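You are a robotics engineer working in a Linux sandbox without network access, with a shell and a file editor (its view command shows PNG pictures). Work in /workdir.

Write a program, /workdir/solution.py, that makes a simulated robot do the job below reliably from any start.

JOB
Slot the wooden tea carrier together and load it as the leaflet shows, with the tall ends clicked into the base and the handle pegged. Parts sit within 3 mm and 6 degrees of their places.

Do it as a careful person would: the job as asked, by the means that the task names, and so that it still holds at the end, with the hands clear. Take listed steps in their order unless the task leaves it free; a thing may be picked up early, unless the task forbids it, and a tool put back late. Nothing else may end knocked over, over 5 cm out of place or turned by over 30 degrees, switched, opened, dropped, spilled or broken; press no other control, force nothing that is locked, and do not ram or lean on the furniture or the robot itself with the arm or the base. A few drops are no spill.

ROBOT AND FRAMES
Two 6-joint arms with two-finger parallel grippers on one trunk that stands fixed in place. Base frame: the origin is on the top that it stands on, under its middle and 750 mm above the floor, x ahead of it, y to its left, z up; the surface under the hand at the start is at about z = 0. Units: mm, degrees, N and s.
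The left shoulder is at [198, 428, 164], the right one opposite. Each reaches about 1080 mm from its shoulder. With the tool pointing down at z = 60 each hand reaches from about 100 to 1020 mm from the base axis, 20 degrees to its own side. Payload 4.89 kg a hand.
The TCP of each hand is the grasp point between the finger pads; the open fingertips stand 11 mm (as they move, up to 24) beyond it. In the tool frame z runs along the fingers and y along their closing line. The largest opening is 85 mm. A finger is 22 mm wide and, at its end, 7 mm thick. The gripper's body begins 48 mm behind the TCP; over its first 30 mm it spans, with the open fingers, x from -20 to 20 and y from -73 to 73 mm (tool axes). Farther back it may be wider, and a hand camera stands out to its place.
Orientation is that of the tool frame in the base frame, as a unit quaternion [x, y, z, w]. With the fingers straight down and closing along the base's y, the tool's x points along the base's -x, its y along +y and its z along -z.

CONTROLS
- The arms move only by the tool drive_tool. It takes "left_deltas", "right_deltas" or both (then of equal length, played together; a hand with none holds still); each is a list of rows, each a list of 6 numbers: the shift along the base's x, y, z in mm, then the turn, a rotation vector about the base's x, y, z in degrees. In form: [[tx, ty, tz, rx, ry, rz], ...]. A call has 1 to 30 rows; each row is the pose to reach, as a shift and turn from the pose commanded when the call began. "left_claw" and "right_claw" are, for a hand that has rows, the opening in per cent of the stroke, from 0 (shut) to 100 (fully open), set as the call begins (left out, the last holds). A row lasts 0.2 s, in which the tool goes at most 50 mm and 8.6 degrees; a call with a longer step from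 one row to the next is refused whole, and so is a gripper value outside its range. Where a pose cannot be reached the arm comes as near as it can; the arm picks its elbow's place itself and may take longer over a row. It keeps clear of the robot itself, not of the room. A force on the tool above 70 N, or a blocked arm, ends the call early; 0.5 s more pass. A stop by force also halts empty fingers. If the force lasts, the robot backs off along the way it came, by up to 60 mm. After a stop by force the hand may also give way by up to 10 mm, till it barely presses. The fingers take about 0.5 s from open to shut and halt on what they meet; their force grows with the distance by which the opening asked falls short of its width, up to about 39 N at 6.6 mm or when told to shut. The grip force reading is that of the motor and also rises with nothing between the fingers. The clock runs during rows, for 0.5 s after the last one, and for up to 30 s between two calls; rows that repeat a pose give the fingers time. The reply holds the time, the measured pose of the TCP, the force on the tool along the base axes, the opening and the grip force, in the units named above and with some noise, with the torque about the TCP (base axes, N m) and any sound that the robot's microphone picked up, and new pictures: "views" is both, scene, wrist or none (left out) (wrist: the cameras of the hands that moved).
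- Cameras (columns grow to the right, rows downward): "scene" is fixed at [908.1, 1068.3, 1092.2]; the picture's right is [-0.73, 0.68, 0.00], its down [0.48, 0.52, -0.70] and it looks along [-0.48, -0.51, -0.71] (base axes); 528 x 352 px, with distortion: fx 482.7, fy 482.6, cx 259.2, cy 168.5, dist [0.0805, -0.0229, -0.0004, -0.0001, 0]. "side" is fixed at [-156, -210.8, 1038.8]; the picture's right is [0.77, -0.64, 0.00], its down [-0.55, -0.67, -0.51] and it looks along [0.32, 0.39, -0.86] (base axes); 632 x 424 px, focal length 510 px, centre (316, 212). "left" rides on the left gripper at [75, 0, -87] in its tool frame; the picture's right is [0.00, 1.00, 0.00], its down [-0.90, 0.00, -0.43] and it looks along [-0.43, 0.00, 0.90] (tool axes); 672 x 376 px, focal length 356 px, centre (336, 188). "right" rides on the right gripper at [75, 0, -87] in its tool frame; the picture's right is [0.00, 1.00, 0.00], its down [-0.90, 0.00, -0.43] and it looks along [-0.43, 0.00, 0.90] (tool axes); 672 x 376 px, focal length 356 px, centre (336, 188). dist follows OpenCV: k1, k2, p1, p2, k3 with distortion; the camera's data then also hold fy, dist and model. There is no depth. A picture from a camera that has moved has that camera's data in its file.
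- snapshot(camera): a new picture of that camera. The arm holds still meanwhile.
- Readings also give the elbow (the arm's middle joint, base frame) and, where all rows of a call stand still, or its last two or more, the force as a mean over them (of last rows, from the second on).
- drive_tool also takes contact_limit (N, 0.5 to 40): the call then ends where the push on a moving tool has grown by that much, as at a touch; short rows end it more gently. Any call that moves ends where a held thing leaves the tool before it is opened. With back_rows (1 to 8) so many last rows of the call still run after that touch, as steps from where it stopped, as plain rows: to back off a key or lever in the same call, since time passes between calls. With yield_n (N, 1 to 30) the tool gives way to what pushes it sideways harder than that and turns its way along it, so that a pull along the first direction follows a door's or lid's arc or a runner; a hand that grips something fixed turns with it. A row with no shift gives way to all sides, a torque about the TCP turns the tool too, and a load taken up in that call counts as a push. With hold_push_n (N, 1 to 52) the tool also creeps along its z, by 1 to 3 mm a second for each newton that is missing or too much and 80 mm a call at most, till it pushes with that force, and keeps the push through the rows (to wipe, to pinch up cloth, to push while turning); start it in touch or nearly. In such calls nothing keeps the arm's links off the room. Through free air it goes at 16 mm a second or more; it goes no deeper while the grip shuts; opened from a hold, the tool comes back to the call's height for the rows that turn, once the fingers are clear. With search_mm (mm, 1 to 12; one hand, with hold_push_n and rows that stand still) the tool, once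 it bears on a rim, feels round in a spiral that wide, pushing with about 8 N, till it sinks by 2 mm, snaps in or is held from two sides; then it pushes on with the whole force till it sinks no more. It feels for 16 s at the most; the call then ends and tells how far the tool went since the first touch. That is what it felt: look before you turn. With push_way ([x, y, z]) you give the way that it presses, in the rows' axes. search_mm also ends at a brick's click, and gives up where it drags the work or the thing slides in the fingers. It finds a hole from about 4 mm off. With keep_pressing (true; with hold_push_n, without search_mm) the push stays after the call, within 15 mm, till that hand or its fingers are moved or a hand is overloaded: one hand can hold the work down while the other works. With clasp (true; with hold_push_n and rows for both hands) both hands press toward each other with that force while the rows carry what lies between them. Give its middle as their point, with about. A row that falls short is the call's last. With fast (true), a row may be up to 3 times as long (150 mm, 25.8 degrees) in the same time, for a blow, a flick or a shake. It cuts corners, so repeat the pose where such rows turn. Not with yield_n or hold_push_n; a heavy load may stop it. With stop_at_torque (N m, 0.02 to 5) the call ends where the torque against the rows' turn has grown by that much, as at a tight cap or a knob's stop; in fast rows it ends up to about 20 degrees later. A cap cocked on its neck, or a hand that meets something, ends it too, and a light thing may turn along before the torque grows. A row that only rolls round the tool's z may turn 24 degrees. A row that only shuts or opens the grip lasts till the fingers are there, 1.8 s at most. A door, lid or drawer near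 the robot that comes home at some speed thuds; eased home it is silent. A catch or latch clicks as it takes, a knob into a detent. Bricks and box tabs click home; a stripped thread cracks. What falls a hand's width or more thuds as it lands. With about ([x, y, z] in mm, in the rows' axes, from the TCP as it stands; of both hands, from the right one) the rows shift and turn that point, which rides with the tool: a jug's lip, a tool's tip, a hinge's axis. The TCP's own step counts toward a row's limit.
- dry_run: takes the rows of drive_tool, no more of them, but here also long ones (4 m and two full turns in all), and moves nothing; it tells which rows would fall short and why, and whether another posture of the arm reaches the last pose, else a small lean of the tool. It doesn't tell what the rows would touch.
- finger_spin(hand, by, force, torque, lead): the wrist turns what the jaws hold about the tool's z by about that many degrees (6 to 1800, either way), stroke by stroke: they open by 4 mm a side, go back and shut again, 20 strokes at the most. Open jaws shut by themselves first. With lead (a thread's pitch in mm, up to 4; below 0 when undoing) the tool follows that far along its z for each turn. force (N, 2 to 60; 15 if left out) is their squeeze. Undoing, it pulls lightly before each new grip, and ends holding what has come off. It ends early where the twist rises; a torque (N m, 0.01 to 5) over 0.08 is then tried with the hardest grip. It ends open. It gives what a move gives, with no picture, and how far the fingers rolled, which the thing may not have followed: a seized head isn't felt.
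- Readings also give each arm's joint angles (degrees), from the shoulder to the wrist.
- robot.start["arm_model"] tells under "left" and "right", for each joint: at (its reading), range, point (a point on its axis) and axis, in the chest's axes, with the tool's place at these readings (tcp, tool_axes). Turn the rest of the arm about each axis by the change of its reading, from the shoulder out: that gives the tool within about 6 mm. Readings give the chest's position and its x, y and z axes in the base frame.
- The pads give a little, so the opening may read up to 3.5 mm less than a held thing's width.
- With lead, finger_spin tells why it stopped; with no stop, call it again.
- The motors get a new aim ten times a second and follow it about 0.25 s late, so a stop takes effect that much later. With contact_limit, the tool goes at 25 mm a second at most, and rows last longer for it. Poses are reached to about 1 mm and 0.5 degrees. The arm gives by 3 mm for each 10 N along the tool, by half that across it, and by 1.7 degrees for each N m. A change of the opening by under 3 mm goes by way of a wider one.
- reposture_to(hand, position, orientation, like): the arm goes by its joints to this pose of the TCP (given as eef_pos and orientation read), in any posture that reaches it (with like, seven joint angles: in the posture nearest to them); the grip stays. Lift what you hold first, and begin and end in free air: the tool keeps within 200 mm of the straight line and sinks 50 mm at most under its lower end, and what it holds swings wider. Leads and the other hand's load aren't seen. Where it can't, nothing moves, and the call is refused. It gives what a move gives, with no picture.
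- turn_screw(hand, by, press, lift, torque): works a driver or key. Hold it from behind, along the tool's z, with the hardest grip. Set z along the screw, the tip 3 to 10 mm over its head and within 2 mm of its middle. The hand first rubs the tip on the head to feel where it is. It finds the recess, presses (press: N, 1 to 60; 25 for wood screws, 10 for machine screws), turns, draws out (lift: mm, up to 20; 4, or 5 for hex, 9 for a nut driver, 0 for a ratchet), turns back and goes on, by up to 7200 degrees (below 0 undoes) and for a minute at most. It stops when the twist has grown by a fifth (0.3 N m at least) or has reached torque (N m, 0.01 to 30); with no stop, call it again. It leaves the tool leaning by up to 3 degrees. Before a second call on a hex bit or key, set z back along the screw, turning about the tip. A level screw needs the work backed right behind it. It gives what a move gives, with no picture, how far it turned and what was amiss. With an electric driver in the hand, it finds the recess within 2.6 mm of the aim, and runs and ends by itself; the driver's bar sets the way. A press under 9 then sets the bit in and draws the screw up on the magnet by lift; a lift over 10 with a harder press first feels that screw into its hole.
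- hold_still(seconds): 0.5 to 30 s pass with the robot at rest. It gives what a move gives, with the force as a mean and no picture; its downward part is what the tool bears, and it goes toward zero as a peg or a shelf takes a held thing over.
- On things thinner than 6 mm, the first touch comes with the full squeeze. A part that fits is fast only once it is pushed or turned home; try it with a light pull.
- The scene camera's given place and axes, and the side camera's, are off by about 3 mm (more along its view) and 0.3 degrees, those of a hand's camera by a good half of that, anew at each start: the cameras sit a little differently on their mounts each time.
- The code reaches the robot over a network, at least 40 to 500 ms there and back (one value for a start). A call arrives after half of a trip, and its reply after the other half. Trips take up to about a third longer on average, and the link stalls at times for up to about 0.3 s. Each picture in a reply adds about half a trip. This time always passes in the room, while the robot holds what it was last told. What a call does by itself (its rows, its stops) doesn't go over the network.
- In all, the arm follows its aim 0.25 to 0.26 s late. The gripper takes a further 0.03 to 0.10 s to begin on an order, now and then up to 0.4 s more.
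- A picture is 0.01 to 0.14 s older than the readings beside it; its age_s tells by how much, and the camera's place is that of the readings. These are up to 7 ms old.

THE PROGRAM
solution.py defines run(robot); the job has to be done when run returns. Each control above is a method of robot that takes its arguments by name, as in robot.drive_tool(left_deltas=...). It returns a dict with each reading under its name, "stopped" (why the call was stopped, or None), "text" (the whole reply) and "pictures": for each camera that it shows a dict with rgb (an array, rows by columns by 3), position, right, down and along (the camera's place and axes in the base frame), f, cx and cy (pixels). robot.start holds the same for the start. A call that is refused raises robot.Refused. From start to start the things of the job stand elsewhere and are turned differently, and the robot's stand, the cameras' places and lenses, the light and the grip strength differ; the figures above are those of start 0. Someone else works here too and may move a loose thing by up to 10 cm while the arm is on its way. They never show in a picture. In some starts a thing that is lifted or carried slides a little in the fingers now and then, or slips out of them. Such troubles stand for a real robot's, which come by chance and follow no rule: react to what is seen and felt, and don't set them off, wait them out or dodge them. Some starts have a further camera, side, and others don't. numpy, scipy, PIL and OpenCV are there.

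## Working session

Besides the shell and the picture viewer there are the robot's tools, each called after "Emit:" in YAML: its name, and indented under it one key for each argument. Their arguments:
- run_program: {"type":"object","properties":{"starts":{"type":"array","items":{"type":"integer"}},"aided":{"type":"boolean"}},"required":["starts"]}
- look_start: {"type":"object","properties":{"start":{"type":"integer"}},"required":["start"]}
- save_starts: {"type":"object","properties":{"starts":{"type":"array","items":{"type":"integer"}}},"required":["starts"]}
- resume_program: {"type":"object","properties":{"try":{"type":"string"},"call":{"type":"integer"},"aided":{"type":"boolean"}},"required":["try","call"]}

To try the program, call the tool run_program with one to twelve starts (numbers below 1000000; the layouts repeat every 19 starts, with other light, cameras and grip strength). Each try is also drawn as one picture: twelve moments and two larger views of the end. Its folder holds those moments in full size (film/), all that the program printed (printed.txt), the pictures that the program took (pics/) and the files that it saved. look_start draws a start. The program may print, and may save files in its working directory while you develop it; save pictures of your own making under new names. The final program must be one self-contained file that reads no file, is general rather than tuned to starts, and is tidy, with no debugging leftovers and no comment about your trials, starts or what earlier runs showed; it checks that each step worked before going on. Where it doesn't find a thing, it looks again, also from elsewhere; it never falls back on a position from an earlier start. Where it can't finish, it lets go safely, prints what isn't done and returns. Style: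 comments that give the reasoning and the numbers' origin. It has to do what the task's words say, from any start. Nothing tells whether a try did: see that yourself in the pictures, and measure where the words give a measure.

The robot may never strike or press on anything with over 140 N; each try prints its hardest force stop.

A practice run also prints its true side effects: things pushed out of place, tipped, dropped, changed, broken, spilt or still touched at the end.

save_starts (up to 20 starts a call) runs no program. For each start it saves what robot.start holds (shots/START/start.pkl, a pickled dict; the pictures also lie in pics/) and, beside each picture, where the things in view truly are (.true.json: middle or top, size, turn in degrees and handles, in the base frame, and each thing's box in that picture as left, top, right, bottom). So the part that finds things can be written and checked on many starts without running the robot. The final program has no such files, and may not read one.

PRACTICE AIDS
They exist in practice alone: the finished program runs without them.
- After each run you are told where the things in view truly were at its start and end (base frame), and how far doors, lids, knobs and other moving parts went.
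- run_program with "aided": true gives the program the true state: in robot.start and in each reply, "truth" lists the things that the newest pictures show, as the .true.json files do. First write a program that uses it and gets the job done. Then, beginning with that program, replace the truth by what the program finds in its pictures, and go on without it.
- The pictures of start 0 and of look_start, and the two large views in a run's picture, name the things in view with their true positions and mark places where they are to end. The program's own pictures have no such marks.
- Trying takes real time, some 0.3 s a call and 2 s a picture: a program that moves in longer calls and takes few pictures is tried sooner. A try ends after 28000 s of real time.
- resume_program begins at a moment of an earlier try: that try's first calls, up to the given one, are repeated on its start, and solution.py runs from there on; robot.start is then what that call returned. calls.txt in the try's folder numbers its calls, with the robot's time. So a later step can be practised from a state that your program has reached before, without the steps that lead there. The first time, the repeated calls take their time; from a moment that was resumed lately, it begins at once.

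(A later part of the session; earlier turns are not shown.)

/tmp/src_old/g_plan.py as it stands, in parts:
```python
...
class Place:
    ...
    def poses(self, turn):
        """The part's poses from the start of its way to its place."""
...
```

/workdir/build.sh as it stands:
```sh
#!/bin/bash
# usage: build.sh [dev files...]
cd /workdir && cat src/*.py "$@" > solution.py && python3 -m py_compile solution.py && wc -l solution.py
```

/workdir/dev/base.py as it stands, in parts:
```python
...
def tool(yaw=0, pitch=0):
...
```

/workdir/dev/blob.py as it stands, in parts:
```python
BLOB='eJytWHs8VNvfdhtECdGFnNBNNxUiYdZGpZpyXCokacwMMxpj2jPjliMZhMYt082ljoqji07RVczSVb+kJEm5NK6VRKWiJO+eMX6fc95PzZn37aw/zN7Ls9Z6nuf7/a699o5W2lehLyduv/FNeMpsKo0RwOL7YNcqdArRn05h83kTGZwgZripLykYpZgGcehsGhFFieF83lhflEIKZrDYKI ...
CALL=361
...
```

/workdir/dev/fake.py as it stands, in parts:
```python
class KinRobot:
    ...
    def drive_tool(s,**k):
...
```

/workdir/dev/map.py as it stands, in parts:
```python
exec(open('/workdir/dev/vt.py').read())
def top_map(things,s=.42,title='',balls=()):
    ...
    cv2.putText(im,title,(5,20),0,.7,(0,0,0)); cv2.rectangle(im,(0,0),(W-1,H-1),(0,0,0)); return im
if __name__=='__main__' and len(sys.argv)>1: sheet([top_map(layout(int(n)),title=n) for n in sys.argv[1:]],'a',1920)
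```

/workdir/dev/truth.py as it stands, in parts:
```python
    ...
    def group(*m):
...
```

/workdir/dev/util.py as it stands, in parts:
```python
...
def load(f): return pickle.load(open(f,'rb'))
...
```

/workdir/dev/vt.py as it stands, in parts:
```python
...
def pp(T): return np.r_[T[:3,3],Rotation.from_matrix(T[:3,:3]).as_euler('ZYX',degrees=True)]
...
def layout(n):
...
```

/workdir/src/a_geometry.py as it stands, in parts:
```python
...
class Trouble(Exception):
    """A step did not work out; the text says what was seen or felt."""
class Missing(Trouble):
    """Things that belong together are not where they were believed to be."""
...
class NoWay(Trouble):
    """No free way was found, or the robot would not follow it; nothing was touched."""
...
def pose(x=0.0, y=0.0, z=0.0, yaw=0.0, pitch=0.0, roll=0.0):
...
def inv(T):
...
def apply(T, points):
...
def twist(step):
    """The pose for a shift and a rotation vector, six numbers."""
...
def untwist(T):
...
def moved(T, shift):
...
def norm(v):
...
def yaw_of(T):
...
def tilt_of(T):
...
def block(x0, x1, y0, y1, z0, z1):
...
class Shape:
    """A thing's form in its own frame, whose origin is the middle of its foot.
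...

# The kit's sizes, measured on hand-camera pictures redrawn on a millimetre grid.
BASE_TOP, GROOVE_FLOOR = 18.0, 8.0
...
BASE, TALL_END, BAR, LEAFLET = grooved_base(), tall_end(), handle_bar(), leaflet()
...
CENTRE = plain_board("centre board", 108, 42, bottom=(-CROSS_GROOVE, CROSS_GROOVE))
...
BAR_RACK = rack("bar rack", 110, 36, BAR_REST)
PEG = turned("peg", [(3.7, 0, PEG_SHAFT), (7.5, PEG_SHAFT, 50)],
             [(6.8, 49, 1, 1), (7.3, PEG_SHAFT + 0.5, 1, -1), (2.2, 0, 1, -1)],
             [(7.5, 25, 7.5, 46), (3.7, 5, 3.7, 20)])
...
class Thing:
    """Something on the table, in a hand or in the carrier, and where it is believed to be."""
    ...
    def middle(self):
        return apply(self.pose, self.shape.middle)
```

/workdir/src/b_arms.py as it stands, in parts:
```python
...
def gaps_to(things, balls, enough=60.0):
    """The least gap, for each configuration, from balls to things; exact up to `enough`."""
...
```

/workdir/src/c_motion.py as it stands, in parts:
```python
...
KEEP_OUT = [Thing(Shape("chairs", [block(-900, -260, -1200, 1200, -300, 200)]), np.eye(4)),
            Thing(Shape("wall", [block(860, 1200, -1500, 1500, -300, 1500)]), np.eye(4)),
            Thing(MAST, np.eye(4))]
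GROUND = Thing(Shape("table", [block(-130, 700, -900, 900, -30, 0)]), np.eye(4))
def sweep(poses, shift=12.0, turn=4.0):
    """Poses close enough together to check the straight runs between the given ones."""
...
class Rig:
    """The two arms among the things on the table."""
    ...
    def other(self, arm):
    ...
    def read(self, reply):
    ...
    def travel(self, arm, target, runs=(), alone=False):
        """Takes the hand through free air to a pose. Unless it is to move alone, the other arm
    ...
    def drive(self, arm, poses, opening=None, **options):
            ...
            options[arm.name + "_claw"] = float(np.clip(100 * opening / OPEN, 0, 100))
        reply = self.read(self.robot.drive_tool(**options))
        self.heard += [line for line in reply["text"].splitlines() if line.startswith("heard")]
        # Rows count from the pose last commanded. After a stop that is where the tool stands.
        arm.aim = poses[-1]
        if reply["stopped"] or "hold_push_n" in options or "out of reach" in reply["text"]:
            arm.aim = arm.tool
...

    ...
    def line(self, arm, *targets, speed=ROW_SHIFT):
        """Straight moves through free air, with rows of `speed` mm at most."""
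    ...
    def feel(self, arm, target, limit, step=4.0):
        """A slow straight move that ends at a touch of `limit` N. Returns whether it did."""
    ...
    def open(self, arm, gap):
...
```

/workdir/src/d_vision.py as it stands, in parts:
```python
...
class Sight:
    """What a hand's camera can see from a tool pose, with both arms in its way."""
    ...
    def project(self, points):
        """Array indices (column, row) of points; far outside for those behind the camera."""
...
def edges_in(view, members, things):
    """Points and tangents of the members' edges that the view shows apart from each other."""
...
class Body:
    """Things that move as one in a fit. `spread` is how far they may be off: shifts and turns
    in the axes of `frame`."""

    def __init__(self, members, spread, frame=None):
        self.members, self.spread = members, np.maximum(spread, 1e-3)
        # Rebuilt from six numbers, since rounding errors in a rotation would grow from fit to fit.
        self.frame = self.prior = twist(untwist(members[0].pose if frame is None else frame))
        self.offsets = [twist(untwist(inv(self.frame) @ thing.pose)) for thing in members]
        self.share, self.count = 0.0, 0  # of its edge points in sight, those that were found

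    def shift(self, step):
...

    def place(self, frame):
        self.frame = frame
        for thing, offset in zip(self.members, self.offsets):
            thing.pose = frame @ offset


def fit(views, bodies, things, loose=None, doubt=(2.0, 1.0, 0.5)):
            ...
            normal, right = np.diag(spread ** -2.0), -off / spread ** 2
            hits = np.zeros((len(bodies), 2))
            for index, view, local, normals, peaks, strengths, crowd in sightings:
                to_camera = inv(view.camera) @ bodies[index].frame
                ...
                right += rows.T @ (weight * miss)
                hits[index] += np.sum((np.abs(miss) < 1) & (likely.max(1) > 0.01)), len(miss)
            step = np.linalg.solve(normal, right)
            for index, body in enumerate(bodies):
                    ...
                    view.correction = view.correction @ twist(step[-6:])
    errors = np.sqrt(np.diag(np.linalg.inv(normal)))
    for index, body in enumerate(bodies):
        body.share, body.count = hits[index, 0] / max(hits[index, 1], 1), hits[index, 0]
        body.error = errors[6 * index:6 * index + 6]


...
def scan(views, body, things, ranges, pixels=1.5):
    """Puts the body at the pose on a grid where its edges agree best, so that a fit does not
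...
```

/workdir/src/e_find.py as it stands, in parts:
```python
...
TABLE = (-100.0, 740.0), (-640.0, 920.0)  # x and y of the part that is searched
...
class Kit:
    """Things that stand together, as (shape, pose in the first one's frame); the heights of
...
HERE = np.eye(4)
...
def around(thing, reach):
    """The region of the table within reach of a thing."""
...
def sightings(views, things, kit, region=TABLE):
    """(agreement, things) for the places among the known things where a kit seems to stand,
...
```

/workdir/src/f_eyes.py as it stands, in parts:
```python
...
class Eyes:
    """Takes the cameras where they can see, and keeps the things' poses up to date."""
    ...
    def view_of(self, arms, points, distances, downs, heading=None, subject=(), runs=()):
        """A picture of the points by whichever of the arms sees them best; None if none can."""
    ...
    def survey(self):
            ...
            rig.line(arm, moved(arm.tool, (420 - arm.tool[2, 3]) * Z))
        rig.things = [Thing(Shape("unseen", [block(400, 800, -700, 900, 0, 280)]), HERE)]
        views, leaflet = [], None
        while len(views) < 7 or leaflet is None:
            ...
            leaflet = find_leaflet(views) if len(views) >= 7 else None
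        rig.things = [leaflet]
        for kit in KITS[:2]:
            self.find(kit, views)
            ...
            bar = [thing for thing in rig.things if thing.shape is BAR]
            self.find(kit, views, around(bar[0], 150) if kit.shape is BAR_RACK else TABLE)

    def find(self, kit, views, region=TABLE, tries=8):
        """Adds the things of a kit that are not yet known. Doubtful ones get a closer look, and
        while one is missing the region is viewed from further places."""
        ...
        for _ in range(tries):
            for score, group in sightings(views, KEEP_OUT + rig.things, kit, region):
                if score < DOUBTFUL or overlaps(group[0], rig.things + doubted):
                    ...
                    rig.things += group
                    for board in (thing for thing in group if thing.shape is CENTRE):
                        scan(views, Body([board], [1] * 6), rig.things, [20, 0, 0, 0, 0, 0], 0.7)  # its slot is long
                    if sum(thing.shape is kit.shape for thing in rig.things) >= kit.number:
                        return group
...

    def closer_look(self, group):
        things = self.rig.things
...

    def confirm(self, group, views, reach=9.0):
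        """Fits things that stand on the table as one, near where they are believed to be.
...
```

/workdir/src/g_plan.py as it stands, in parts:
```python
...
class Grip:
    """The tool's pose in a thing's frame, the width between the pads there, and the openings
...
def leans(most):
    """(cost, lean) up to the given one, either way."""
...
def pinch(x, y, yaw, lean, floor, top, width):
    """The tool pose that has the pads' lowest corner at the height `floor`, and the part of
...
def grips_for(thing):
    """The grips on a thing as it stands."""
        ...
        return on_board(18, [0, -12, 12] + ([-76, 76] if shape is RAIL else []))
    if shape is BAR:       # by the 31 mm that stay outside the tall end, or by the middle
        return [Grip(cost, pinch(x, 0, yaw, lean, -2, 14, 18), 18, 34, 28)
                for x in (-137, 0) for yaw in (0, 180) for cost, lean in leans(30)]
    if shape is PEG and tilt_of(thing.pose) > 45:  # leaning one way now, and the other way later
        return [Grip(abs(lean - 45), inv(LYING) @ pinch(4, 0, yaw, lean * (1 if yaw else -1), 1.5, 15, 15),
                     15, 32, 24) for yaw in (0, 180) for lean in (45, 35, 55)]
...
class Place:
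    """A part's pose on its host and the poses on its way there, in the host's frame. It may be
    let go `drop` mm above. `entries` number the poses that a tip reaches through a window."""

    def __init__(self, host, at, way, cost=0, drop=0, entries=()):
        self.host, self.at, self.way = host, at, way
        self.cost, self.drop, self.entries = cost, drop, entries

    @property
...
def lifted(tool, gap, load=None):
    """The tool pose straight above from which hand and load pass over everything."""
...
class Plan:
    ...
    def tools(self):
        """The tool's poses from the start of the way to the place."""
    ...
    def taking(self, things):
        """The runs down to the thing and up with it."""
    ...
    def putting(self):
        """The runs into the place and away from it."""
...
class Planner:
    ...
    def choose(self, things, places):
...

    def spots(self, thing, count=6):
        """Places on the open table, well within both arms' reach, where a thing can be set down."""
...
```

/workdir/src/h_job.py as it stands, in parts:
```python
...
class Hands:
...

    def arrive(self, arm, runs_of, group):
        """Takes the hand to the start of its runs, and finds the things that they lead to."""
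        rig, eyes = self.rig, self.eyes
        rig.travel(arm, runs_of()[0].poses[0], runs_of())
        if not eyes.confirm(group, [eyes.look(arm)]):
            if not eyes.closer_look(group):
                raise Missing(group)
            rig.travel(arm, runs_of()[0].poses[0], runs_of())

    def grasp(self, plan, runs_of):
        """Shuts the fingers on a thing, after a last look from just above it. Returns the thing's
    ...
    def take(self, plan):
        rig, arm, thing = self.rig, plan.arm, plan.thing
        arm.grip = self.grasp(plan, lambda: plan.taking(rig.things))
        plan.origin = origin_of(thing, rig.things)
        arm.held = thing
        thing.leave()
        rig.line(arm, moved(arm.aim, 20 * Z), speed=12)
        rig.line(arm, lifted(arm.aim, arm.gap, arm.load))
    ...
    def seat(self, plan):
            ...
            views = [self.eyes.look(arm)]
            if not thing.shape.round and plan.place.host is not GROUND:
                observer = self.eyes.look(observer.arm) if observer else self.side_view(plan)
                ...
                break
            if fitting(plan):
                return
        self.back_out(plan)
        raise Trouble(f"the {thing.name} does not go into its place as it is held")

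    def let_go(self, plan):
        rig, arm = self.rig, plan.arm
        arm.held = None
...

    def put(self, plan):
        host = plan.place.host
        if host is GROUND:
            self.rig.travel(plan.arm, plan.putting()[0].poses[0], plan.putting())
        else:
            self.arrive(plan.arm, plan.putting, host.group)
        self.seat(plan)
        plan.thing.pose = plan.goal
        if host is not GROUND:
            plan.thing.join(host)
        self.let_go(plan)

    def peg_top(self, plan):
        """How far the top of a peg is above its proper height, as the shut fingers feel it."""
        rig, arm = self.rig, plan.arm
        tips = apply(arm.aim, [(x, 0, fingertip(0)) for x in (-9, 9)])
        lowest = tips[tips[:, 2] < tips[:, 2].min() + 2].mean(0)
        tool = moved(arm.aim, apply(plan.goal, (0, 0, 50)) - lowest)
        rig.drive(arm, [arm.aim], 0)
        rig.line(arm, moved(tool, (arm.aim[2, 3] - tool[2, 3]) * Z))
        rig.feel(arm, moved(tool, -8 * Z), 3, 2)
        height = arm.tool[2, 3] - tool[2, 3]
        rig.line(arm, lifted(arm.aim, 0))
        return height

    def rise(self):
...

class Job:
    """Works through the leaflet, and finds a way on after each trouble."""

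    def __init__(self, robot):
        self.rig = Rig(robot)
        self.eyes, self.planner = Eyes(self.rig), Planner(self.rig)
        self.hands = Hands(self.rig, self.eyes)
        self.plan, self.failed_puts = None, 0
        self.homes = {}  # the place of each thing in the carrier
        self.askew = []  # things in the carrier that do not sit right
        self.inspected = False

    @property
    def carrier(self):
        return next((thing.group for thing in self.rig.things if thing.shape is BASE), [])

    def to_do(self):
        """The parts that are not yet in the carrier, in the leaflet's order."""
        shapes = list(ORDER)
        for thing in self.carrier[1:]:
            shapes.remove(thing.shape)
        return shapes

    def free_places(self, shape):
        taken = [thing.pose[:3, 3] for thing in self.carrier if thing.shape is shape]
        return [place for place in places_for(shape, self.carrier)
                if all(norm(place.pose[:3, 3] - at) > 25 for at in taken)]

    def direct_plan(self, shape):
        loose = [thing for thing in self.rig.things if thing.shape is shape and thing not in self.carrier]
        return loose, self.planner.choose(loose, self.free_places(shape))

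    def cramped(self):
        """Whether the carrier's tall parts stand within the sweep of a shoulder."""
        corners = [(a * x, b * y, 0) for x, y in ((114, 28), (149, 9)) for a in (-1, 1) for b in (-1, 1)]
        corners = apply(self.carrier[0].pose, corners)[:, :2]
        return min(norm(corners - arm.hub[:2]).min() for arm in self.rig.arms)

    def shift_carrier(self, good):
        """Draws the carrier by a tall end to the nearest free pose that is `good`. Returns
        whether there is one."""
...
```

```bash
cd /workdir && python3 - <<'EOF'
import re
def sub(path, old, new, count=1):
    s=open(path).read(); assert old in s, (path, old[:60]); open(path,'w').write(s.replace(old,new,count))
sub('src/a_geometry.py','''        return apply(self.pose, self.shape.middle)
''','''        return apply(self.pose, self.shape.middle)

    def leave(self):
        self.group.remove(self)
        self.group = [self]

    def join(self, host):
        self.group = host.group
        self.group.append(self)
''')
sub('src/d_vision.py','''    in the axes of `frame`."""

    def __init__(self, members, spread, frame=None):
        self.members, self.spread = members, np.maximum(spread, 1e-3)
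''','''    in the axes of `frame`. Riders move along, but their edges do not count."""

    def __init__(self, members, spread=(1,) * 6, frame=None, riders=()):
        self.members, self.spread = members, np.maximum(spread, 1e-3)
''')
sub('src/d_vision.py','''        self.offsets = [twist(untwist(inv(self.frame) @ thing.pose)) for thing in members]
        self.share, self.count = 0.0, 0  # of its edge points in sight, those that were found
''','''        self.offsets = {thing: twist(untwist(inv(self.frame) @ thing.pose)) for thing in (*members, *riders)}
''')
sub('src/d_vision.py','''        for thing, offset in zip(self.members, self.offsets):
            thing.pose = frame @ offset
''','''        for thing, offset in self.offsets.items():
            thing.pose = frame @ offset


def levelled(group):
    """The body of the carrier or of a rack, set flat on the table. In a fit it may rise by
    about 1 mm, as the arms' readings are off by that much from place to place."""
    loose = [thing for thing in group if thing.shape.round or thing.shape is BAR]
    body = Body([thing for thing in group if thing not in loose], [4, 4, 1, 0.1, 0.1, 2], riders=loose)
    body.prior = pose(*body.frame[:2, 3], 0, yaw_of(body.frame))
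    body.place(body.prior)
    return body
''')
sub('src/d_vision.py','''            hits = np.zeros((len(bodies), 2))
''','')
sub('src/d_vision.py','''                hits[index] += np.sum((np.abs(miss) < 1) & (likely.max(1) > 0.01)), len(miss)
''','')
sub('src/d_vision.py','''    errors = np.sqrt(np.diag(np.linalg.inv(normal)))
    for index, body in enumerate(bodies):
        body.share, body.count = hits[index, 0] / max(hits[index, 1], 1), hits[index, 0]
        body.error = errors[6 * index:6 * index + 6]
''','')
# eyes
sub('src/f_eyes.py','''        rig.things = [Thing(Shape("unseen", [block(400, 800, -700, 900, 0, 280)]), HERE)]
''','''        rig.guesses = [Thing(Shape("leaflet's side", [block(400, 800, -700, 900, 0, 280)]), HERE)]
''')
sub('src/f_eyes.py','''        rig.things = [leaflet]
''','''        rig.things, rig.guesses = [leaflet], []
''')
sub('src/f_eyes.py','''            self.find(kit, views, around(bar[0], 150) if kit.shape is BAR_RACK else TABLE)
''','''            self.find(kit, views, around(bar[0], 150) if kit.shape is BAR_RACK else TABLE)
        centre = [thing for thing in rig.things if thing.shape is CENTRE]
        scan(views, Body(centre), rig.things, [20, 0, 0, 0, 0, 0], 0.7)  # its slot is 40 mm too long
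''')
sub('src/f_eyes.py','''                    for board in (thing for thing in group if thing.shape is CENTRE):
                        scan(views, Body([board], [1] * 6), rig.things, [20, 0, 0, 0, 0, 0], 0.7)  # its slot is long
''','')
s=open('src/f_eyes.py').read()
a=s.index('    def closer_look'); b=s.index('    def confirm')
s=s[:a]+'''    def find_again(self, group):
        """Finds things that were moved or dropped: near where they were, else anywhere."""
        rig, first = self.rig, group[0]
        kit = next(kit for kit in KITS if kit.shape is first.shape)
        if len(group) > 1:
            kit = Kit([(thing.shape, inv(first.pose) @ thing.pose) for thing in group], kit.heights, 360)
        known = rig.things
        rig.things, rig.guesses = [thing for thing in known if thing not in group], group
        try:
            views = []
            try:
                found = self.find(kit, views, around(first, 130 + first.shape.radius), 4)
            except Trouble:
                found = self.find(kit, views)
            for thing, twin in zip(group, found):
                thing.pose = twin.pose
        finally:
            rig.things, rig.guesses = known, []

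    def close_view(self, group, downs):
        """A picture of the things by whichever hand sees them best, or None."""
        points = np.vstack([apply(thing.pose, thing.shape.samples[::5, :3]) for thing in group])
        distances = (300, 350, 420) if group[0].shape.round else (400, 460)
        return self.view_of(self.rig.arms, points, distances, downs, subject=group)

    def closer_look(self, group):
        things = self.rig.things
        self.rig.things = things + group
        try:
            view = self.close_view(group, (70, 85, 55))
        finally:
            self.rig.things = things
        return view is not None and self.confirm(group, [view])

    def locate(self, arm, group):
        """Fits things to a picture from where the hand is, else to one from a better place.
        Returns whether the hands have stayed where they were."""
        if self.confirm(group, [self.look(arm)]):
            return True
        if not self.closer_look(group):
            raise Missing(group)
        return False

'''+s[b:]
open('src/f_eyes.py','w').write(s)
sub('src/f_eyes.py','''            for score, group in sightings(views, KEEP_OUT + rig.things, kit, region):''','''            for score, group in sightings(views, KEEP_OUT + rig.things, kit, region) if views else ():''')
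# plan
sub('src/g_plan.py','''    let go `drop` mm above. `entries` number the poses that a tip reaches through a window."""

    def __init__(self, host, at, way, cost=0, drop=0, entries=()):
        self.host, self.at, self.way = host, at, way
        self.cost, self.drop, self.entries = cost, drop, entries
''','''    let go `drop` mm above."""

    def __init__(self, host, at, way, cost=0, drop=0):
        self.host, self.at, self.way, self.cost, self.drop = host, at, way, cost, drop
''')
sub('src/g_plan.py','''    if shape is BAR:       # by the 31 mm that stay outside the tall end, or by the middle
        return [Grip(cost, pinch(x, 0, yaw, lean, -2, 14, 18), 18, 34, 28)
                for x in (-137, 0) for yaw in (0, 180) for cost, lean in leans(30)]
''','''    if shape is BAR:       # by the 31 mm that stay outside the tall end, or by the middle
        floor = -2 if thing.pose[2, 3] > 5 else 2  # on its rack, or on the table
        return [Grip(cost, pinch(x, 0, yaw, lean, floor, 14, 18), 18, 34, 28)
                for x in (-137, 0) for yaw in (0, 180) for cost, lean in leans(30)]
''')
sub('src/g_plan.py','''    def spots(self, thing, count=6):''','''    def in_place(self, thing, place):
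        """A plan to grasp a thing at the start of a place's way, where it stands, or None."""
        for grip, arm in itertools.product(sorted(grips_for(thing), key=lambda grip: grip.cost), self.rig.arms):
            plan = self.best_put(arm, thing, grip, [place])[1]
            if plan:
                plan.turn_in = plan.turn_out
                return plan
        return None

    def slots(self, thing):
        """The free places for a board in its rack."""
        return [Place(rack, at, [moved(at, 26 * Z), moved(at, 18 * Z)])
                for kit in KITS for shape, at in kit.members[1:] if shape is thing.shape
                for rack in self.rig.things if rack.shape is kit.shape
                if all(abs((inv(rack.pose) @ other.pose)[1, 3] - at[1, 3]) > 10 for other in rack.group[1:])]

    def spots(self, thing, count=6):''')
sub('src/c_motion.py','''        reply = self.read(self.robot.drive_tool(**options))
''','''        try:
            reply = self.read(self.robot.drive_tool(**options))
        except self.robot.Refused as refusal:
            raise NoWay(f"the robot refused a move: {refusal}") from refusal
''')

s=open('src/h_job.py').read()
a=s.index('    def arrive'); b=s.index('    def grasp')
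s=s[:a]+'''    def arrive(self, arm, runs_of, group):
        """Takes the hand to the start of its runs, and finds the things that they lead to."""
        self.rig.travel(arm, runs_of()[0].poses[0], runs_of())
        if group and not self.eyes.locate(arm, group):
            self.rig.travel(arm, runs_of()[0].poses[0], runs_of())

'''+s[b:]
s=s.replace('''        arm.grip = self.grasp(plan, lambda: plan.taking(rig.things))
        plan.origin = origin_of(thing, rig.things)
        arm.held = thing
        thing.leave()
''','''        arm.grip, arm.held = self.grasp(plan, lambda: plan.taking(rig.things)), thing
        thing.leave()
''')
a=s.index('    def put(self'); b=s.index('    def peg_top')
s=s[:a]+'''    def put(self, plan):
        host = plan.place.host
        self.arrive(plan.arm, plan.putting, [] if host is GROUND else host.group)
        self.seat(plan)

    def reseat(self, plan):
        """Grasps a part that sits badly as it was held before, and fits it anew."""
        plan.turn_in = HERE
        plan.arm.grip, plan.arm.held = self.grasp(plan, plan.putting), plan.thing
        plan.thing.leave()
        self.seat(plan)

    def draw(self, plan):
        """Slides the carrier over the table by a tall end."""
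        self.grasp(plan, plan.putting)
        start = plan.arm.tool
        self.rig.feel(plan.arm, plan.tools()[-1], 20, 3)  # it slides at under 6 N
        carrier = Body(plan.thing.group)
        carrier.place(plan.arm.tool @ inv(start) @ carrier.frame)
        levelled(plan.thing.group)
        self.let_go(plan)
        self.eyes.locate(plan.arm, plan.thing.group)

'''+s[b:]
s=s.replace('''            if fitting(plan):
                return
''','''            if fitting(plan):
                thing.pose = plan.goal
                if host is not GROUND:
                    thing.join(host)
                self.let_go(plan)
                return
''').replace('''        rig, arm, thing = self.rig, plan.arm, plan.thing
        fitting = self.lower
        if plan.place.host.group[0].shape is BASE:''','''        rig, arm, thing, host = self.rig, plan.arm, plan.thing, plan.place.host
        fitting = self.lower
        if host.group[0].shape is BASE:''').replace("if not thing.shape.round and plan.place.host is not GROUND:","if not thing.shape.round and host is not GROUND:")
a=s.index('class Job:')
s=s[:a]+'''class Job:
    """Works through the leaflet, and finds a way on after each trouble."""

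    def __init__(self, robot):
        self.rig = Rig(robot)
        self.eyes, self.planner = Eyes(self.rig), Planner(self.rig)
        self.hands = Hands(self.rig, self.eyes)
        self.plan, self.puts = None, 0  # the plan in hand, and the tries to put its thing down
        self.fitted = {}  # for each thing in the carrier, the plan that brought it there
        self.askew = []   # things in the carrier that do not sit right
        self.lost = []    # groups of things that have to be found again
        self.inspections = 0

    @property
    def carrier(self):
        return next((thing.group for thing in self.rig.things if thing.shape is BASE), [])

    @property
    def holder(self):
        return next((arm for arm in self.rig.arms if arm.held), None)

    def to_do(self):
        """The parts that are not yet in the carrier, in the leaflet's order."""
        shapes = list(ORDER)
        for thing in self.carrier[1:]:
            shapes.remove(thing.shape)
        return shapes

    def loose(self, shape):
        return [thing for thing in self.rig.things if thing.shape is shape and thing not in self.carrier]

    def free_places(self, shape):
        taken = [thing.pose[:3, 3] for thing in self.carrier if thing.shape is shape]
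        return [place for place in places_for(shape, self.carrier)
                if all(norm(place.pose[:3, 3] - at) > 25 for at in taken)]

    # --- the steps ---

    def step(self):
        if self.lost:
            self.eyes.find_again(self.lost[0])
            self.lost.pop(0)
        elif self.holder:
            self.put_down()
        elif self.askew:
            self.plan, self.puts = self.fitted[self.askew.pop()], 1
            self.hands.reseat(self.plan)
            self.check(self.plan)
        elif self.to_do():
            self.take_next()
        else:
            self.inspect()

    def shoulder_room(self):
        """How far the tall ends' necks and the bar's tips are from the nearer arm's axis."""
        corners = [(a * x, b * y, 0) for x, y in ((114, 28), (149, 9)) for a in (-1, 1) for b in (-1, 1)]
        corners = apply(self.carrier[0].pose, corners)[:, :2]
        return min(norm(corners - arm.hub[:2]).min() for arm in self.rig.arms)

    def take_next(self):
        # A shoulder sweeps 222 mm wide at the carrier's height. The first tall end is a handle
        # by which the carrier can be drawn out of that.
        if len(self.carrier) == 2 and self.shoulder_room() < 222:
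            if self.shift_carrier(lambda: self.shoulder_room() > 235):
                return
        shape = self.to_do()[0]

        def direct():
            return self.planner.choose(self.loose(shape), self.free_places(shape))

        plan = direct()
        for thing in self.loose(shape) if shape in (BAR, *CROCKERY) else ():  # these stand firm
            plan = plan or self.planner.relay(thing, self.free_places(shape))
        if plan:
            self.plan, self.puts = plan, 0
            self.hands.take(plan)
        elif not self.shift_carrier(direct):
            raise Trouble(f"no hand can bring the {shape.name} to its place")

    def shift_carrier(self, good):
        """Draws the carrier to the nearest free pose that is `good`. Returns whether it could."""
        ends = [thing for thing in self.carrier if thing.shape is TALL_END]
        body = Body(self.carrier)
        start = body.frame
        others = KEEP_OUT + [thing for thing in self.rig.things if thing not in self.carrier]
        shifts = [(far * np.cos(a), far * np.sin(a), 0, yaw) for far in (0, 15, 30, 45, 70, 100)
                  for a in np.arange(12 if far else 1) * np.pi / 6 for yaw in (0, -12, 12, -25, 25)]
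        for shift in sorted(shifts, key=lambda shift: norm(shift[:2]) + 3 * abs(shift[3]))[1:] if ends else ():
            way = sweep([start, start @ pose(*shift)])
            gaps = gaps_to(others, np.array([np.c_[apply(T, BASE.balls[:, :3]), BASE.balls[:, 3]] for T in way]))
            if gaps.min() < min(gaps[0], 12) - 0.5:
                continue
            body.place(way[-1])
            worth_it = good()
            body.place(start)
            for end in ends if worth_it else ():
                slot = inv(start) @ end.pose
                plan = self.planner.in_place(end, Place(self.carrier[0], pose(*shift) @ slot, [slot]))
                if plan:
                    self.plan = plan
                    self.hands.draw(plan)
                    print("The carrier is drawn to where the arms have room.")
                    return True
        return False

    def put_down(self):
        """Takes the held thing to its place. If that fails twice as it is held, it goes back
        to its rack or to the table, to be taken anew."""
        arm, planner = self.holder, self.planner
        if self.puts:
            thing, plan = arm.held, None
            homes = self.free_places(thing.shape) if self.puts < 2 else []
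            for places in filter(None, (homes, planner.slots(thing), planner.spots(thing))):
                plan = plan or planner.best_put(arm, thing, self.plan.grip, places)[1]
            if plan is None:
                raise Trouble(f"there is no room to put the {thing.name} down")
            self.plan = plan
        self.puts += 1
        self.hands.put(self.plan)
        if self.plan.thing in self.carrier:
            self.check(self.plan)

    # --- the checks ---

    def check(self, plan):
        """Makes sure that the part just let go sits in its place. A tall end's click has told."""
        thing = plan.thing
        self.fitted[thing] = plan
        if thing.shape is PEG:
            height = self.hands.peg_top(plan)
            if abs(height) > 4:
                thing.leave()
                raise Missing([thing], f"the peg's top is felt {height:+.0f} mm off its height")
        elif thing.shape is not TALL_END:
            views = [self.eyes.look(plan.arm)]
            if not self.sits(thing, views):
                views += filter(None, [self.eyes.close_view([thing], (50, 60, 40))])
                if not self.sits(thing, views):
                    self.askew.append(thing)
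                    raise Trouble(f"the {thing.name} does not sit right")
        print(f"The {thing.name} is in its place.")

    def sits(self, thing, views):
        """Whether the views show a thing within 2.3 mm and 4 degrees of its place. That leaves
        the rest of the 3 mm and 6 degrees for the error of seeing."""
        things, plan = self.rig.things, self.fitted[thing]
        rest = [other for other in self.carrier if other is not thing]
        carrier = levelled(rest)
        for loose in {view.arm for view in views[1:]} - {views[0].arm} or [None]:
            fit(views, [carrier], things, loose, (3, 2, 1))
        thing.pose = plan.goal
        fit(views, [carrier, Body([thing], [3] * 6)], things, loose, (3, 2, 1, 0.5))
        off = inv(plan.goal) @ thing.pose
        shift = norm(apply(off, thing.shape.middle) - thing.shape.middle)
        good = support(views, [thing], things) > 0.3 and shift < 2.3 and tilt_of(off) < 4
        if good and thing.shape in BOARDS:  # its joints hold it closer than it is seen
            thing.pose = plan.goal
        return good

    def inspect(self):
        self.inspections += 1

    # --- the whole ---

    def work(self):
        self.eyes.survey()
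        troubles, least_left, shaken = 0, len(ORDER), False
        while self.to_do() or self.askew or not self.inspections:
            try:
                if shaken:
                    self.hands.rise()
                shaken = False
                self.step()
            except Trouble as trouble:
                print(f"Trouble: {trouble}.")
                troubles, shaken = troubles + 1, True
                if troubles > PATIENCE:
                    raise
                if isinstance(trouble, Missing):
                    self.lost.append(trouble.group)
                elif self.plan and not self.lost:
                    self.planner.shunned.append((self.plan.arm, self.plan.tools()[-1] if self.holder else self.plan.grasp))
            if len(self.to_do()) < least_left:
                troubles, least_left = 0, len(self.to_do())

    def finish(self):
        """Puts down what is still held, takes the hands clear and tells what is not done."""
        for _ in range(4):
            try:
                self.hands.rise()
                if self.holder:
                    self.puts = 2
                    self.put_down()
                for arm in self.rig.arms:
                    self.rig.travel(arm, lifted(arm.tool, arm.gap) if 0 else moved(arm.tool, max(320 - arm.tool[2, 3], 0) * Z), alone=True)
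                break
            except Trouble as trouble:
                print(f"Trouble: {trouble}.")
        left = [f"{shape.name} not in its place" for shape in self.to_do()]
        left += [f"{thing.name} not sitting right" for thing in self.askew]
        print("Not done: " + ", ".join(left) + "." if left else "The carrier is assembled and loaded.")


def run(robot):
    job = Job(robot)
    try:
        job.work()
    except Trouble as trouble:
        print(f"Giving up: {trouble}.")
    finally:
        job.finish()
'''
open('src/h_job.py','w').write(s)
EOF
cat > dev/k1.py <<'EOF'
"whole job on the kinematic stand-in, with seeing and feeling left out"
import warnings; warnings.simplefilter('ignore')
exec(open('/workdir/dev/vt.py').read()); exec(open('/workdir/dev/fake.py').read())
def look(s,arm):
    s.robot.pics+=1
    return Sight(arm,s.rig.other(arm),arm.tool,arm.q,s.robot.start['pictures'][arm.name])
Eyes.look=look; Eyes.confirm=lambda *a,**k: True
def fit(*a,**k): pass
def support(*a,**k): return 1
Hands.measure=lambda *a: None
def lower(s,plan): s.rig.line(plan.arm,plan.putting()[0].poses[-1]); return True
Hands.lower=lower; Hands.slide=lambda s,p: lower(s,p); Hands.peg=lambda s,p: lower(s,p); Hands.peg_top=lambda *a: 0
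Job.inspect=lambda s: setattr(s,'inspections',1)
_grasp=Hands.grasp
def grasp(s,plan,r):
    s.rig.robot.width=plan.grip.width
    lean=np.degrees(np.arccos(-plan.grasp[2,2]))
    out.append(f'{plan.thing.name[:3]}:{plan.arm.name[0]}'+(f'{lean:.0f}' if lean>1 else '')+('>T' if plan.place.host is GROUND else '')+(f'>{pp(inv(plan.thing.pose)@plan.place.pose)[[0,1,3]].round()}' if plan.thing.group[0].shape is BASE else ''))
    return _grasp(s,plan,r)
Hands.grasp=grasp
def survey(s):
    s.rig.things=layout(n)
    for a in s.rig.arms: s.rig.line(a,moved(a.tool,(420-a.tool[2,3])*Z))
Eyes.survey=survey
_print=print
def print(*a,**k):
    if not a[0].startswith('The'): out.append('<<'+a[0]+'>>')
PATIENCE=3
if __name__=='__main__':
  for n in map(int,sys.argv[1:]):
    rb=KinRobot(n); out=[]; t0=time.time(); run(rb)
    _print(n,f'{time.time()-t0:.0f}s calls {rb.calls} rows {rb.rows} pics {rb.pics}',' '.join(out),flush=True)
EOF
export OMP_NUM_THREADS=1; (timeout 560 python3 dev/k1.py 0 1 2 3 4 5 6 7 8 9 > /tmp/k1a.txt 2>&1 &  timeout 560 python3 dev/k1.py 10 11 12 13 14 15 16 17 18 > /tmp/k1b.txt 2>&1; wait); cat /tmp/k1a.txt /tmp/k1b.txt
```

```text
0 34s calls 246 rows 1590 pics 89 tal:l tal:l cro:l cro:l cen:r sid:r sid:r han:l peg:l peg:r15 cup:r15 cup:r15 cup:r cup:r sug:r15 cre:l lid:l30
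1 33s calls 243 rows 1500 pics 89 tal:l tal:l cro:l cro:l cen:r sid:r sid:r han:r peg:r peg:r15 cup:r15 cup:r15 cup:r15 cup:r15 sug:r15 cre:r15 lid:l
2 36s calls 244 rows 1647 pics 89 tal:r tal:l cro:l cro:l cen:r sid:r sid:r han:l15 peg:l peg:r15 cup:r15 cup:r cup:r15 cup:r sug:r15 cre:r lid:r
3 39s calls 251 rows 1678 pics 89 tal:r tal:l cro:l cro:l cen:r sid:r sid:r han:l peg:l peg:r cup:r15 cup:r15 cup:r cup:r sug:r15 cre:r lid:r
4 39s calls 243 rows 1539 pics 89 tal:r tal:l cro:l cro:l cen:r sid:r sid:r han:l peg:l peg:l cup:l15 cup:l15 cup:l cup:l sug:l15 cre:l lid:r
5 60s calls 255 rows 1509 pics 92 tal:l tal:l cro:l cro:l cen:r sid:r sid:r han:l peg:r peg:r cup:r15 cup:r15 cup:r cup:r15 sug:r45>T sug:r15 cre:r lid:r15
6 36s calls 250 rows 1655 pics 89 tal:l tal:l cro:l cro:l cen:r sid:r sid:r han:l peg:l peg:l cup:l15 cup:l15 cup:l15 cup:l sug:r15 cre:l30 lid:r
7 39s calls 245 rows 1575 pics 89 tal:l tal:l cro:l cro:l cen:r sid:r sid:r han:l peg:l peg:l cup:l15 cup:l15 cup:l cup:l sug:l15 cre:l lid:r
8 130s calls 35 rows 252 pics 10 tal:l tal:l15 cro:l <<Trouble: no free way for the left hand to [345. 432. 190.].>> cro:l <<Trouble: no free way for the left hand to [345. 472. 190.].>> cro:l <<Trouble: no free way for the left hand to [345. 472. 190.].>> cro:l <<Trouble: no free way for the left hand to [345. 432. 190.].>> <<Giving up: no free way for the left hand to [345. 432. 190.].>> <<Not done: cross board not in its place, cross board not in its place, centre board not in its place, side rail not in its place, side rail not in its place, handle bar not in its place, peg not in its place, peg not in its place, cup not in its place, cup not in its place, cup not in its place, cup not in its place, sugar pot not in its place, creamer not in its place, lid not in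 its place.>>
9 64s calls 243 rows 1631 pics 88 tal:r tal:l cro:l cro:l cen:r sid:r sid:r han:l peg:l peg:l cup:l15 cup:l15 cup:l cup:r15 sug:r15 cre:r lid:r
10 92s calls 230 rows 1459 pics 84 tal:l tal:l cro:l cro:l cen:r sid:r sid:r han:l peg:l peg:l cup:l15 cup:l15 cup:l cup:l sug:l15 cre:l <<Trouble: no hand can bring the lid to its place.>> <<Trouble: no hand can bring the lid to its place.>> <<Trouble: no hand can bring the lid to its place.>> <<Trouble: no hand can bring the lid to its place.>> <<Giving up: no hand can bring the lid to its place.>> <<Not done: lid not in its place.>>
11 36s calls 255 rows 1673 pics 91 tal:r tal:r>[-87.  33. -25.] tal:l cro:l cro:l cen:r sid:r sid:r han:l peg:l peg:l45 cup:l15 cup:l15 cup:l cup:r15 sug:l15 cre:l lid:r
12 35s calls 246 rows 1544 pics 89 tal:l tal:l cro:l cro:l cen:r sid:r sid:r han:l peg:l peg:r cup:r15 cup:r15 cup:r cup:r sug:r15 cre:r lid:r15
```

```bash
cd /workdir; cat /tmp/k1b.txt | cut -c1-400; pgrep -af k1.py
```

```text
10 92s calls 230 rows 1459 pics 84 tal:l tal:l cro:l cro:l cen:r sid:r sid:r han:l peg:l peg:l cup:l15 cup:l15 cup:l cup:l sug:l15 cre:l <<Trouble: no hand can bring the lid to its place.>> <<Trouble: no hand can bring the lid to its place.>> <<Trouble: no hand can bring the lid to its place.>> <<Trouble: no hand can bring the lid to its place.>> <<Giving up: no hand can bring the lid to its place
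11 36s calls 255 rows 1673 pics 91 tal:r tal:r>[-87.  33. -25.] tal:l cro:l cro:l cen:r sid:r sid:r han:l peg:l peg:l45 cup:l15 cup:l15 cup:l cup:r15 sug:l15 cre:l lid:r
12 35s calls 246 rows 1544 pics 89 tal:l tal:l cro:l cro:l cen:r sid:r sid:r han:l peg:l peg:r cup:r15 cup:r15 cup:r cup:r sug:r15 cre:r lid:r15
```

```bash
cd /workdir && cat dev/map.py; export OMP_NUM_THREADS=1; python3 dev/map.py 8 10 11 13
```

```text
exec(open('/workdir/dev/vt.py').read())
def top_map(things,s=.42,title='',balls=()):
    W,H=int(1500*s),int(900*s); im=np.full((H,W,3),255,np.uint8)
    def P(p): p=np.atleast_2d(p); return np.c_[(850-p[:,1])*s,(720-p[:,0])*s].round().astype(np.int32)
    for t in things+[KEEP_OUT[2]]:
        for so in t.shape.solids[:1 if t.shape is MAST else 9]:
            cv2.polylines(im,[cv2.convexHull(P(apply(t.pose,so.corners)))],True,{TALL_END:(0,0,255),PEG:(0,0,255),BAR:(0,140,0),POT:(255,0,0),LID:(255,100,0),CREAMER:(255,0,255)}.get(t.shape,(0,0,0)))
        if t.shape is CREAMER: cv2.line(im,tuple(P(t.middle)[0]),tuple(P(apply(t.pose,(40,0,0)))[0]),(255,0,255))
        if t.shape in (PEG,LID,POT): cv2.putText(im,t.name[:3],tuple(P(t.middle)[0]+(8,0)),0,.35,(0,0,0))
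    for y in (-420,420):
        cv2.circle(im,tuple(P([60,y])[0]),int(77*s),(128,128,128),-1); cv2.circle(im,tuple(P([60,y])[0]),int(205*s),(200,200,200))
    for b in balls: cv2.circle(im,tuple(P(b)[0]),int(b[3]*s),(0,160,255))
    cv2.putText(im,title,(5,20),0,.7,(0,0,0)); cv2.rectangle(im,(0,0),(W-1,H-1),(0,0,0)); return im
if __name__=='__main__' and len(sys.argv)>1: sheet([top_map(layout(int(n)),title=n) for n in sys.argv[1:]],'a',1920)
```

View /workdir/v/a.png

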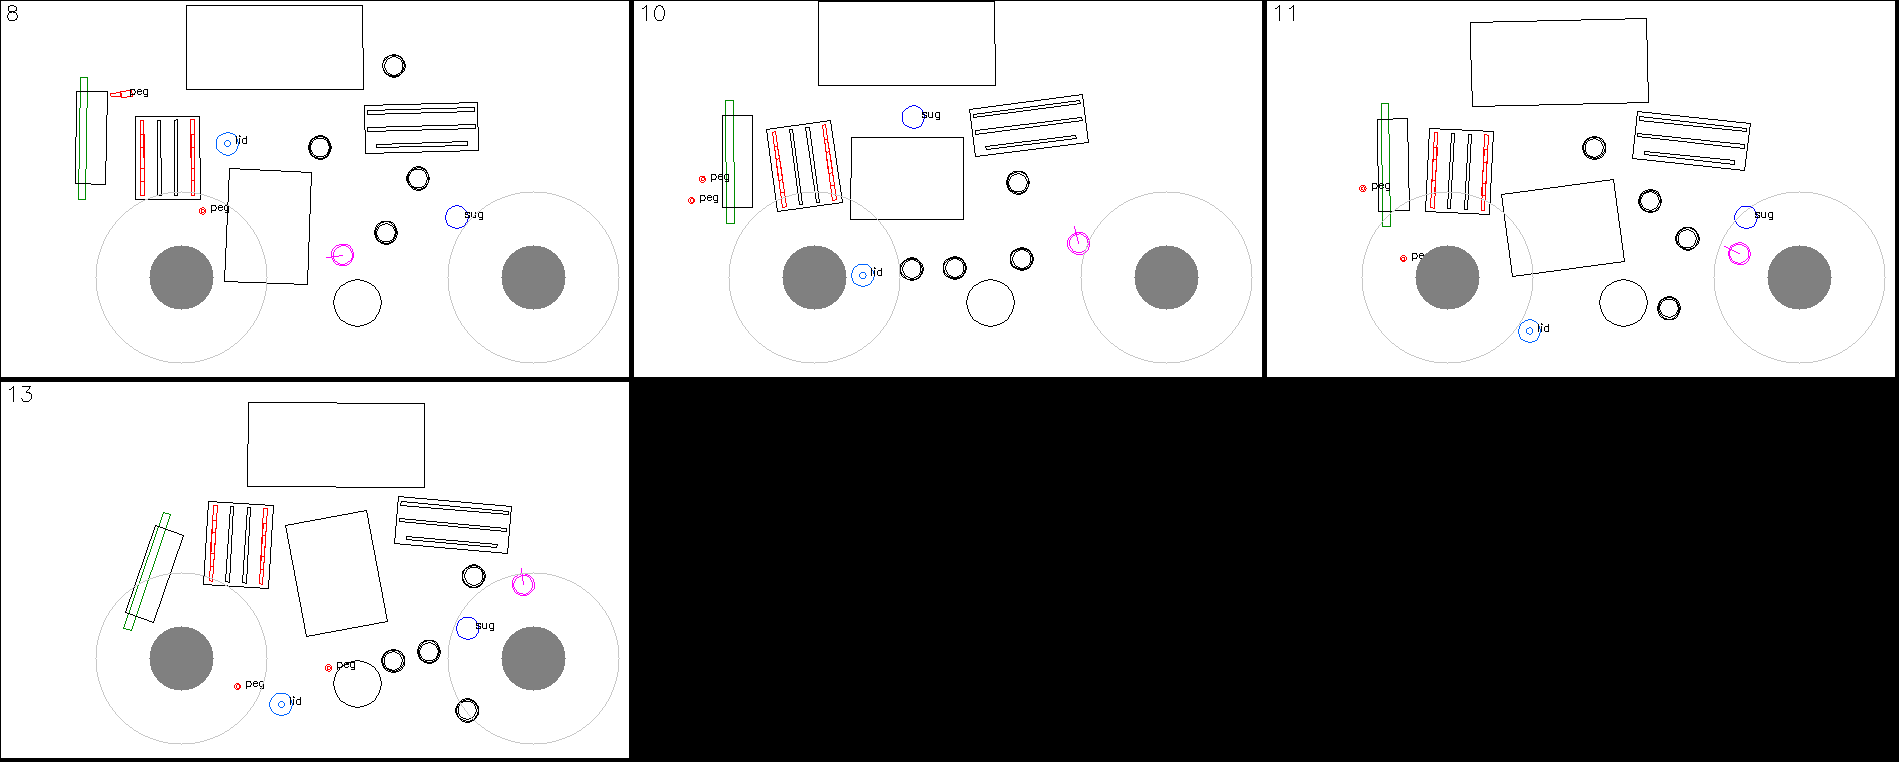

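```bash
cd /workdir && cat > dev/log.py <<'EOF'


# ---- development log (not part of the final program) ----
import pickle, time, base64, zlib, io, traceback, builtins
np.set_printoptions(precision=1, suppress=True, linewidth=200)
LOG = None
def log(*a):
    global LOG
    LOG = LOG or open('log.txt', 'a')
    builtins.print(*a, file=LOG, flush=True)
def print(*a):
    log('>>', *a)
    if 'is in its place' not in a[0]: builtins.print(f'#{Counting.it.n}', *a)
def pp(T): return np.r_[T[:3,3],Rotation.from_matrix(T[:3,:3]).as_euler('ZYX',degrees=True)].round(1)
class Counting:
    def __init__(s, robot, n=0): s.r, s.n, s.start, s.Refused, s.seen = robot, n, robot.start, robot.Refused, {}; Counting.it = s; s.t0 = time.time()
    def __getattr__(s, name):
        f = getattr(s.r, name)
        def call(**k):
            out = f(**k); s.n += 1; s.last = out
            if name != 'snapshot':
                a = 'left' if 'left_deltas' in k else 'right'
                extra = [l for l in out['text'].splitlines() if ':' not in l[:24] or l.startswith(('heard', 'stopped', 'note'))]
                log(f'   #{s.n} t{out["time_s"]:.0f}', a[0], len(k[a + '_deltas']), {q: v for q, v in k.items() if 'deltas' not in q} or '', np.array(out[a + '_eef_pos']), 'F', np.array(out[a + '_force']), 'gap', out[a + '_finger_gap'], *extra)
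            else:
                log(f'   #{s.n} snap', k['camera'])
                if out.get('truth'): pickle.dump(out['truth'], open(f'truth_{s.n}.pkl', 'wb'))
            return out
        return call
def _named():
    g = {k: v for k, v in globals().items() if isinstance(v, (type, Shape, Thing)) and getattr(v, '__module__', None) == Thing.__module__}
    return g
def save_state(job):
    ids = {id(v): k for k, v in _named().items()}; ids[id(job.rig.robot)] = 'ROBOT'
    class P(pickle.Pickler):
        def persistent_id(s, o): return ids.get(id(o))
    pics = {k: {q: v for q, v in p.items() if q != 'rgb'} for k, p in job.rig.robot.start['pictures'].items()}
    with open(f'state_{job.rig.robot.n}.pkl', 'wb') as f: P(f).dump((job, pics))
def load_state(robot, data):
    g = dict(_named(), ROBOT=robot)
    class U(pickle.Unpickler):
        def persistent_load(s, k): return g[k]
    job, pics = U(io.BytesIO(data)).load()
    robot.start = dict(robot.start, pictures={k: dict(p, rgb=np.zeros((376, 672, 3), np.uint8)) for k, p in pics.items()})
    return job
def shot(view, members, things, name, s=2):
    im = cv2.resize(view.rgb[:, :, ::-1], None, fx=s, fy=s, interpolation=cv2.INTER_CUBIC)
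    P, _, _ = edges_in(view, list(members), things)
    for p in (view.project(P) + .5) * s - .5: cv2.circle(im, tuple(np.round(p * 8).astype(int)), 6, (0, 255, 0), -1, cv2.LINE_AA, 3)
    cv2.imwrite(name + '.jpg', im[::-1, ::-1])
def wrapped(cls, name):
    def deco(g):
        f = getattr(cls, name); setattr(cls, name, lambda *a, **k: g(f, *a, **k))
    return deco
@wrapped(Job, 'step')
def _(f, s):
    save_state(s); log(f'== step at #{s.rig.robot.n} real {time.time() - s.rig.robot.t0:.0f}s cpu {time.process_time():.0f}s'); return f(s)
@wrapped(Hands, 'grasp')
def _(f, s, plan, r):
    log('GRASP', plan.thing.name, pp(plan.thing.pose), plan.arm.name, 'grip', pp(plan.grip.tool), 'to', plan.place.host.name, pp(plan.place.at), 'drop', plan.place.drop)
    h = f(s, plan, r); log(' grasped at', pp(plan.thing.pose), 'hold off', untwist(h @ plan.grip.tool)); return h
@wrapped(Hands, 'measure')
def _(f, s, plan, views):
    g, h = plan.arm.grip, plan.place.host.pose; f(s, plan, views); T = s.rig.things
    log(' measured', len(views), 'slip', untwist(plan.arm.grip @ inv(g)), 'host moved', untwist(inv(h) @ plan.place.host.pose), 'support', [round(support([v], [plan.thing], T), 2) for v in views], 'to goal', pp(inv(plan.goal) @ plan.thing.pose))
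    for k, v in enumerate(views): shot(v, plan.place.host.group + [plan.thing], T, f'm{s.rig.robot.n}_{k}')
for _name in ('lower', 'slide', 'peg'):
    @wrapped(Hands, _name)
    def _(f, s, plan, _name=_name):
        ok = f(s, plan); log(' ', _name, ok, pp(inv(plan.goal) @ plan.thing.pose)); return ok
@wrapped(Hands, 'peg_top')
def _(f, s, plan):
    h = f(s, plan); log(' peg top', round(h, 1)); return h
@wrapped(Job, 'sits')
def _(f, s, thing, views):
    seen = []; real = support
    def spy(v, m, t):
        seen.append((real(v, m, t), pp(inv(s.fitted[thing].goal) @ thing.pose))); return seen[-1][0]
    globals()['support'] = spy
    try: ok = f(s, thing, views)
    finally: globals()['support'] = real
    log(' sits', thing.name, ok, len(views), *[f'{a:.2f} {b}' for a, b in seen])
    for k, v in enumerate(views): shot(v, s.carrier, s.rig.things, f'c{s.rig.robot.n}_{k}')
    return ok
@wrapped(Eyes, 'confirm')
def _(f, s, group, views, *a):
    b = group[0].pose; ok = f(s, group, views, *a)
    log(' confirm', group[0].name, ok, untwist(inv(b) @ group[0].pose)[[0, 1, 5]], round(support(views, group, s.rig.things), 2)); return ok
@wrapped(Eyes, 'survey')
def _(f, s):
    f(s)
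    for t in s.rig.things:
        if t is t.group[0]: log(' found', t.name, pp(t.pose))
    for a in s.rig.arms: log(' eye', a.name, untwist(a.eye), round(a.level, 1))
_run = run
def run(robot):
    if 'BLOB' in globals():
        robot = Counting(robot, CALL); job = load_state(robot, zlib.decompress(base64.b64decode(BLOB))); job.rig.read(robot.start)
        job.eyes.survey = lambda: None
        globals()['Job'] = lambda robot: job
    else:
        robot = Counting(robot)
    try: _run(robot)
    finally: log(f'== end at #{robot.n} real {time.time() - robot.t0:.0f}s cpu {time.process_time():.0f}s')
EOF
./build.sh dev/log.py
```

```text
2482 solution.py
```

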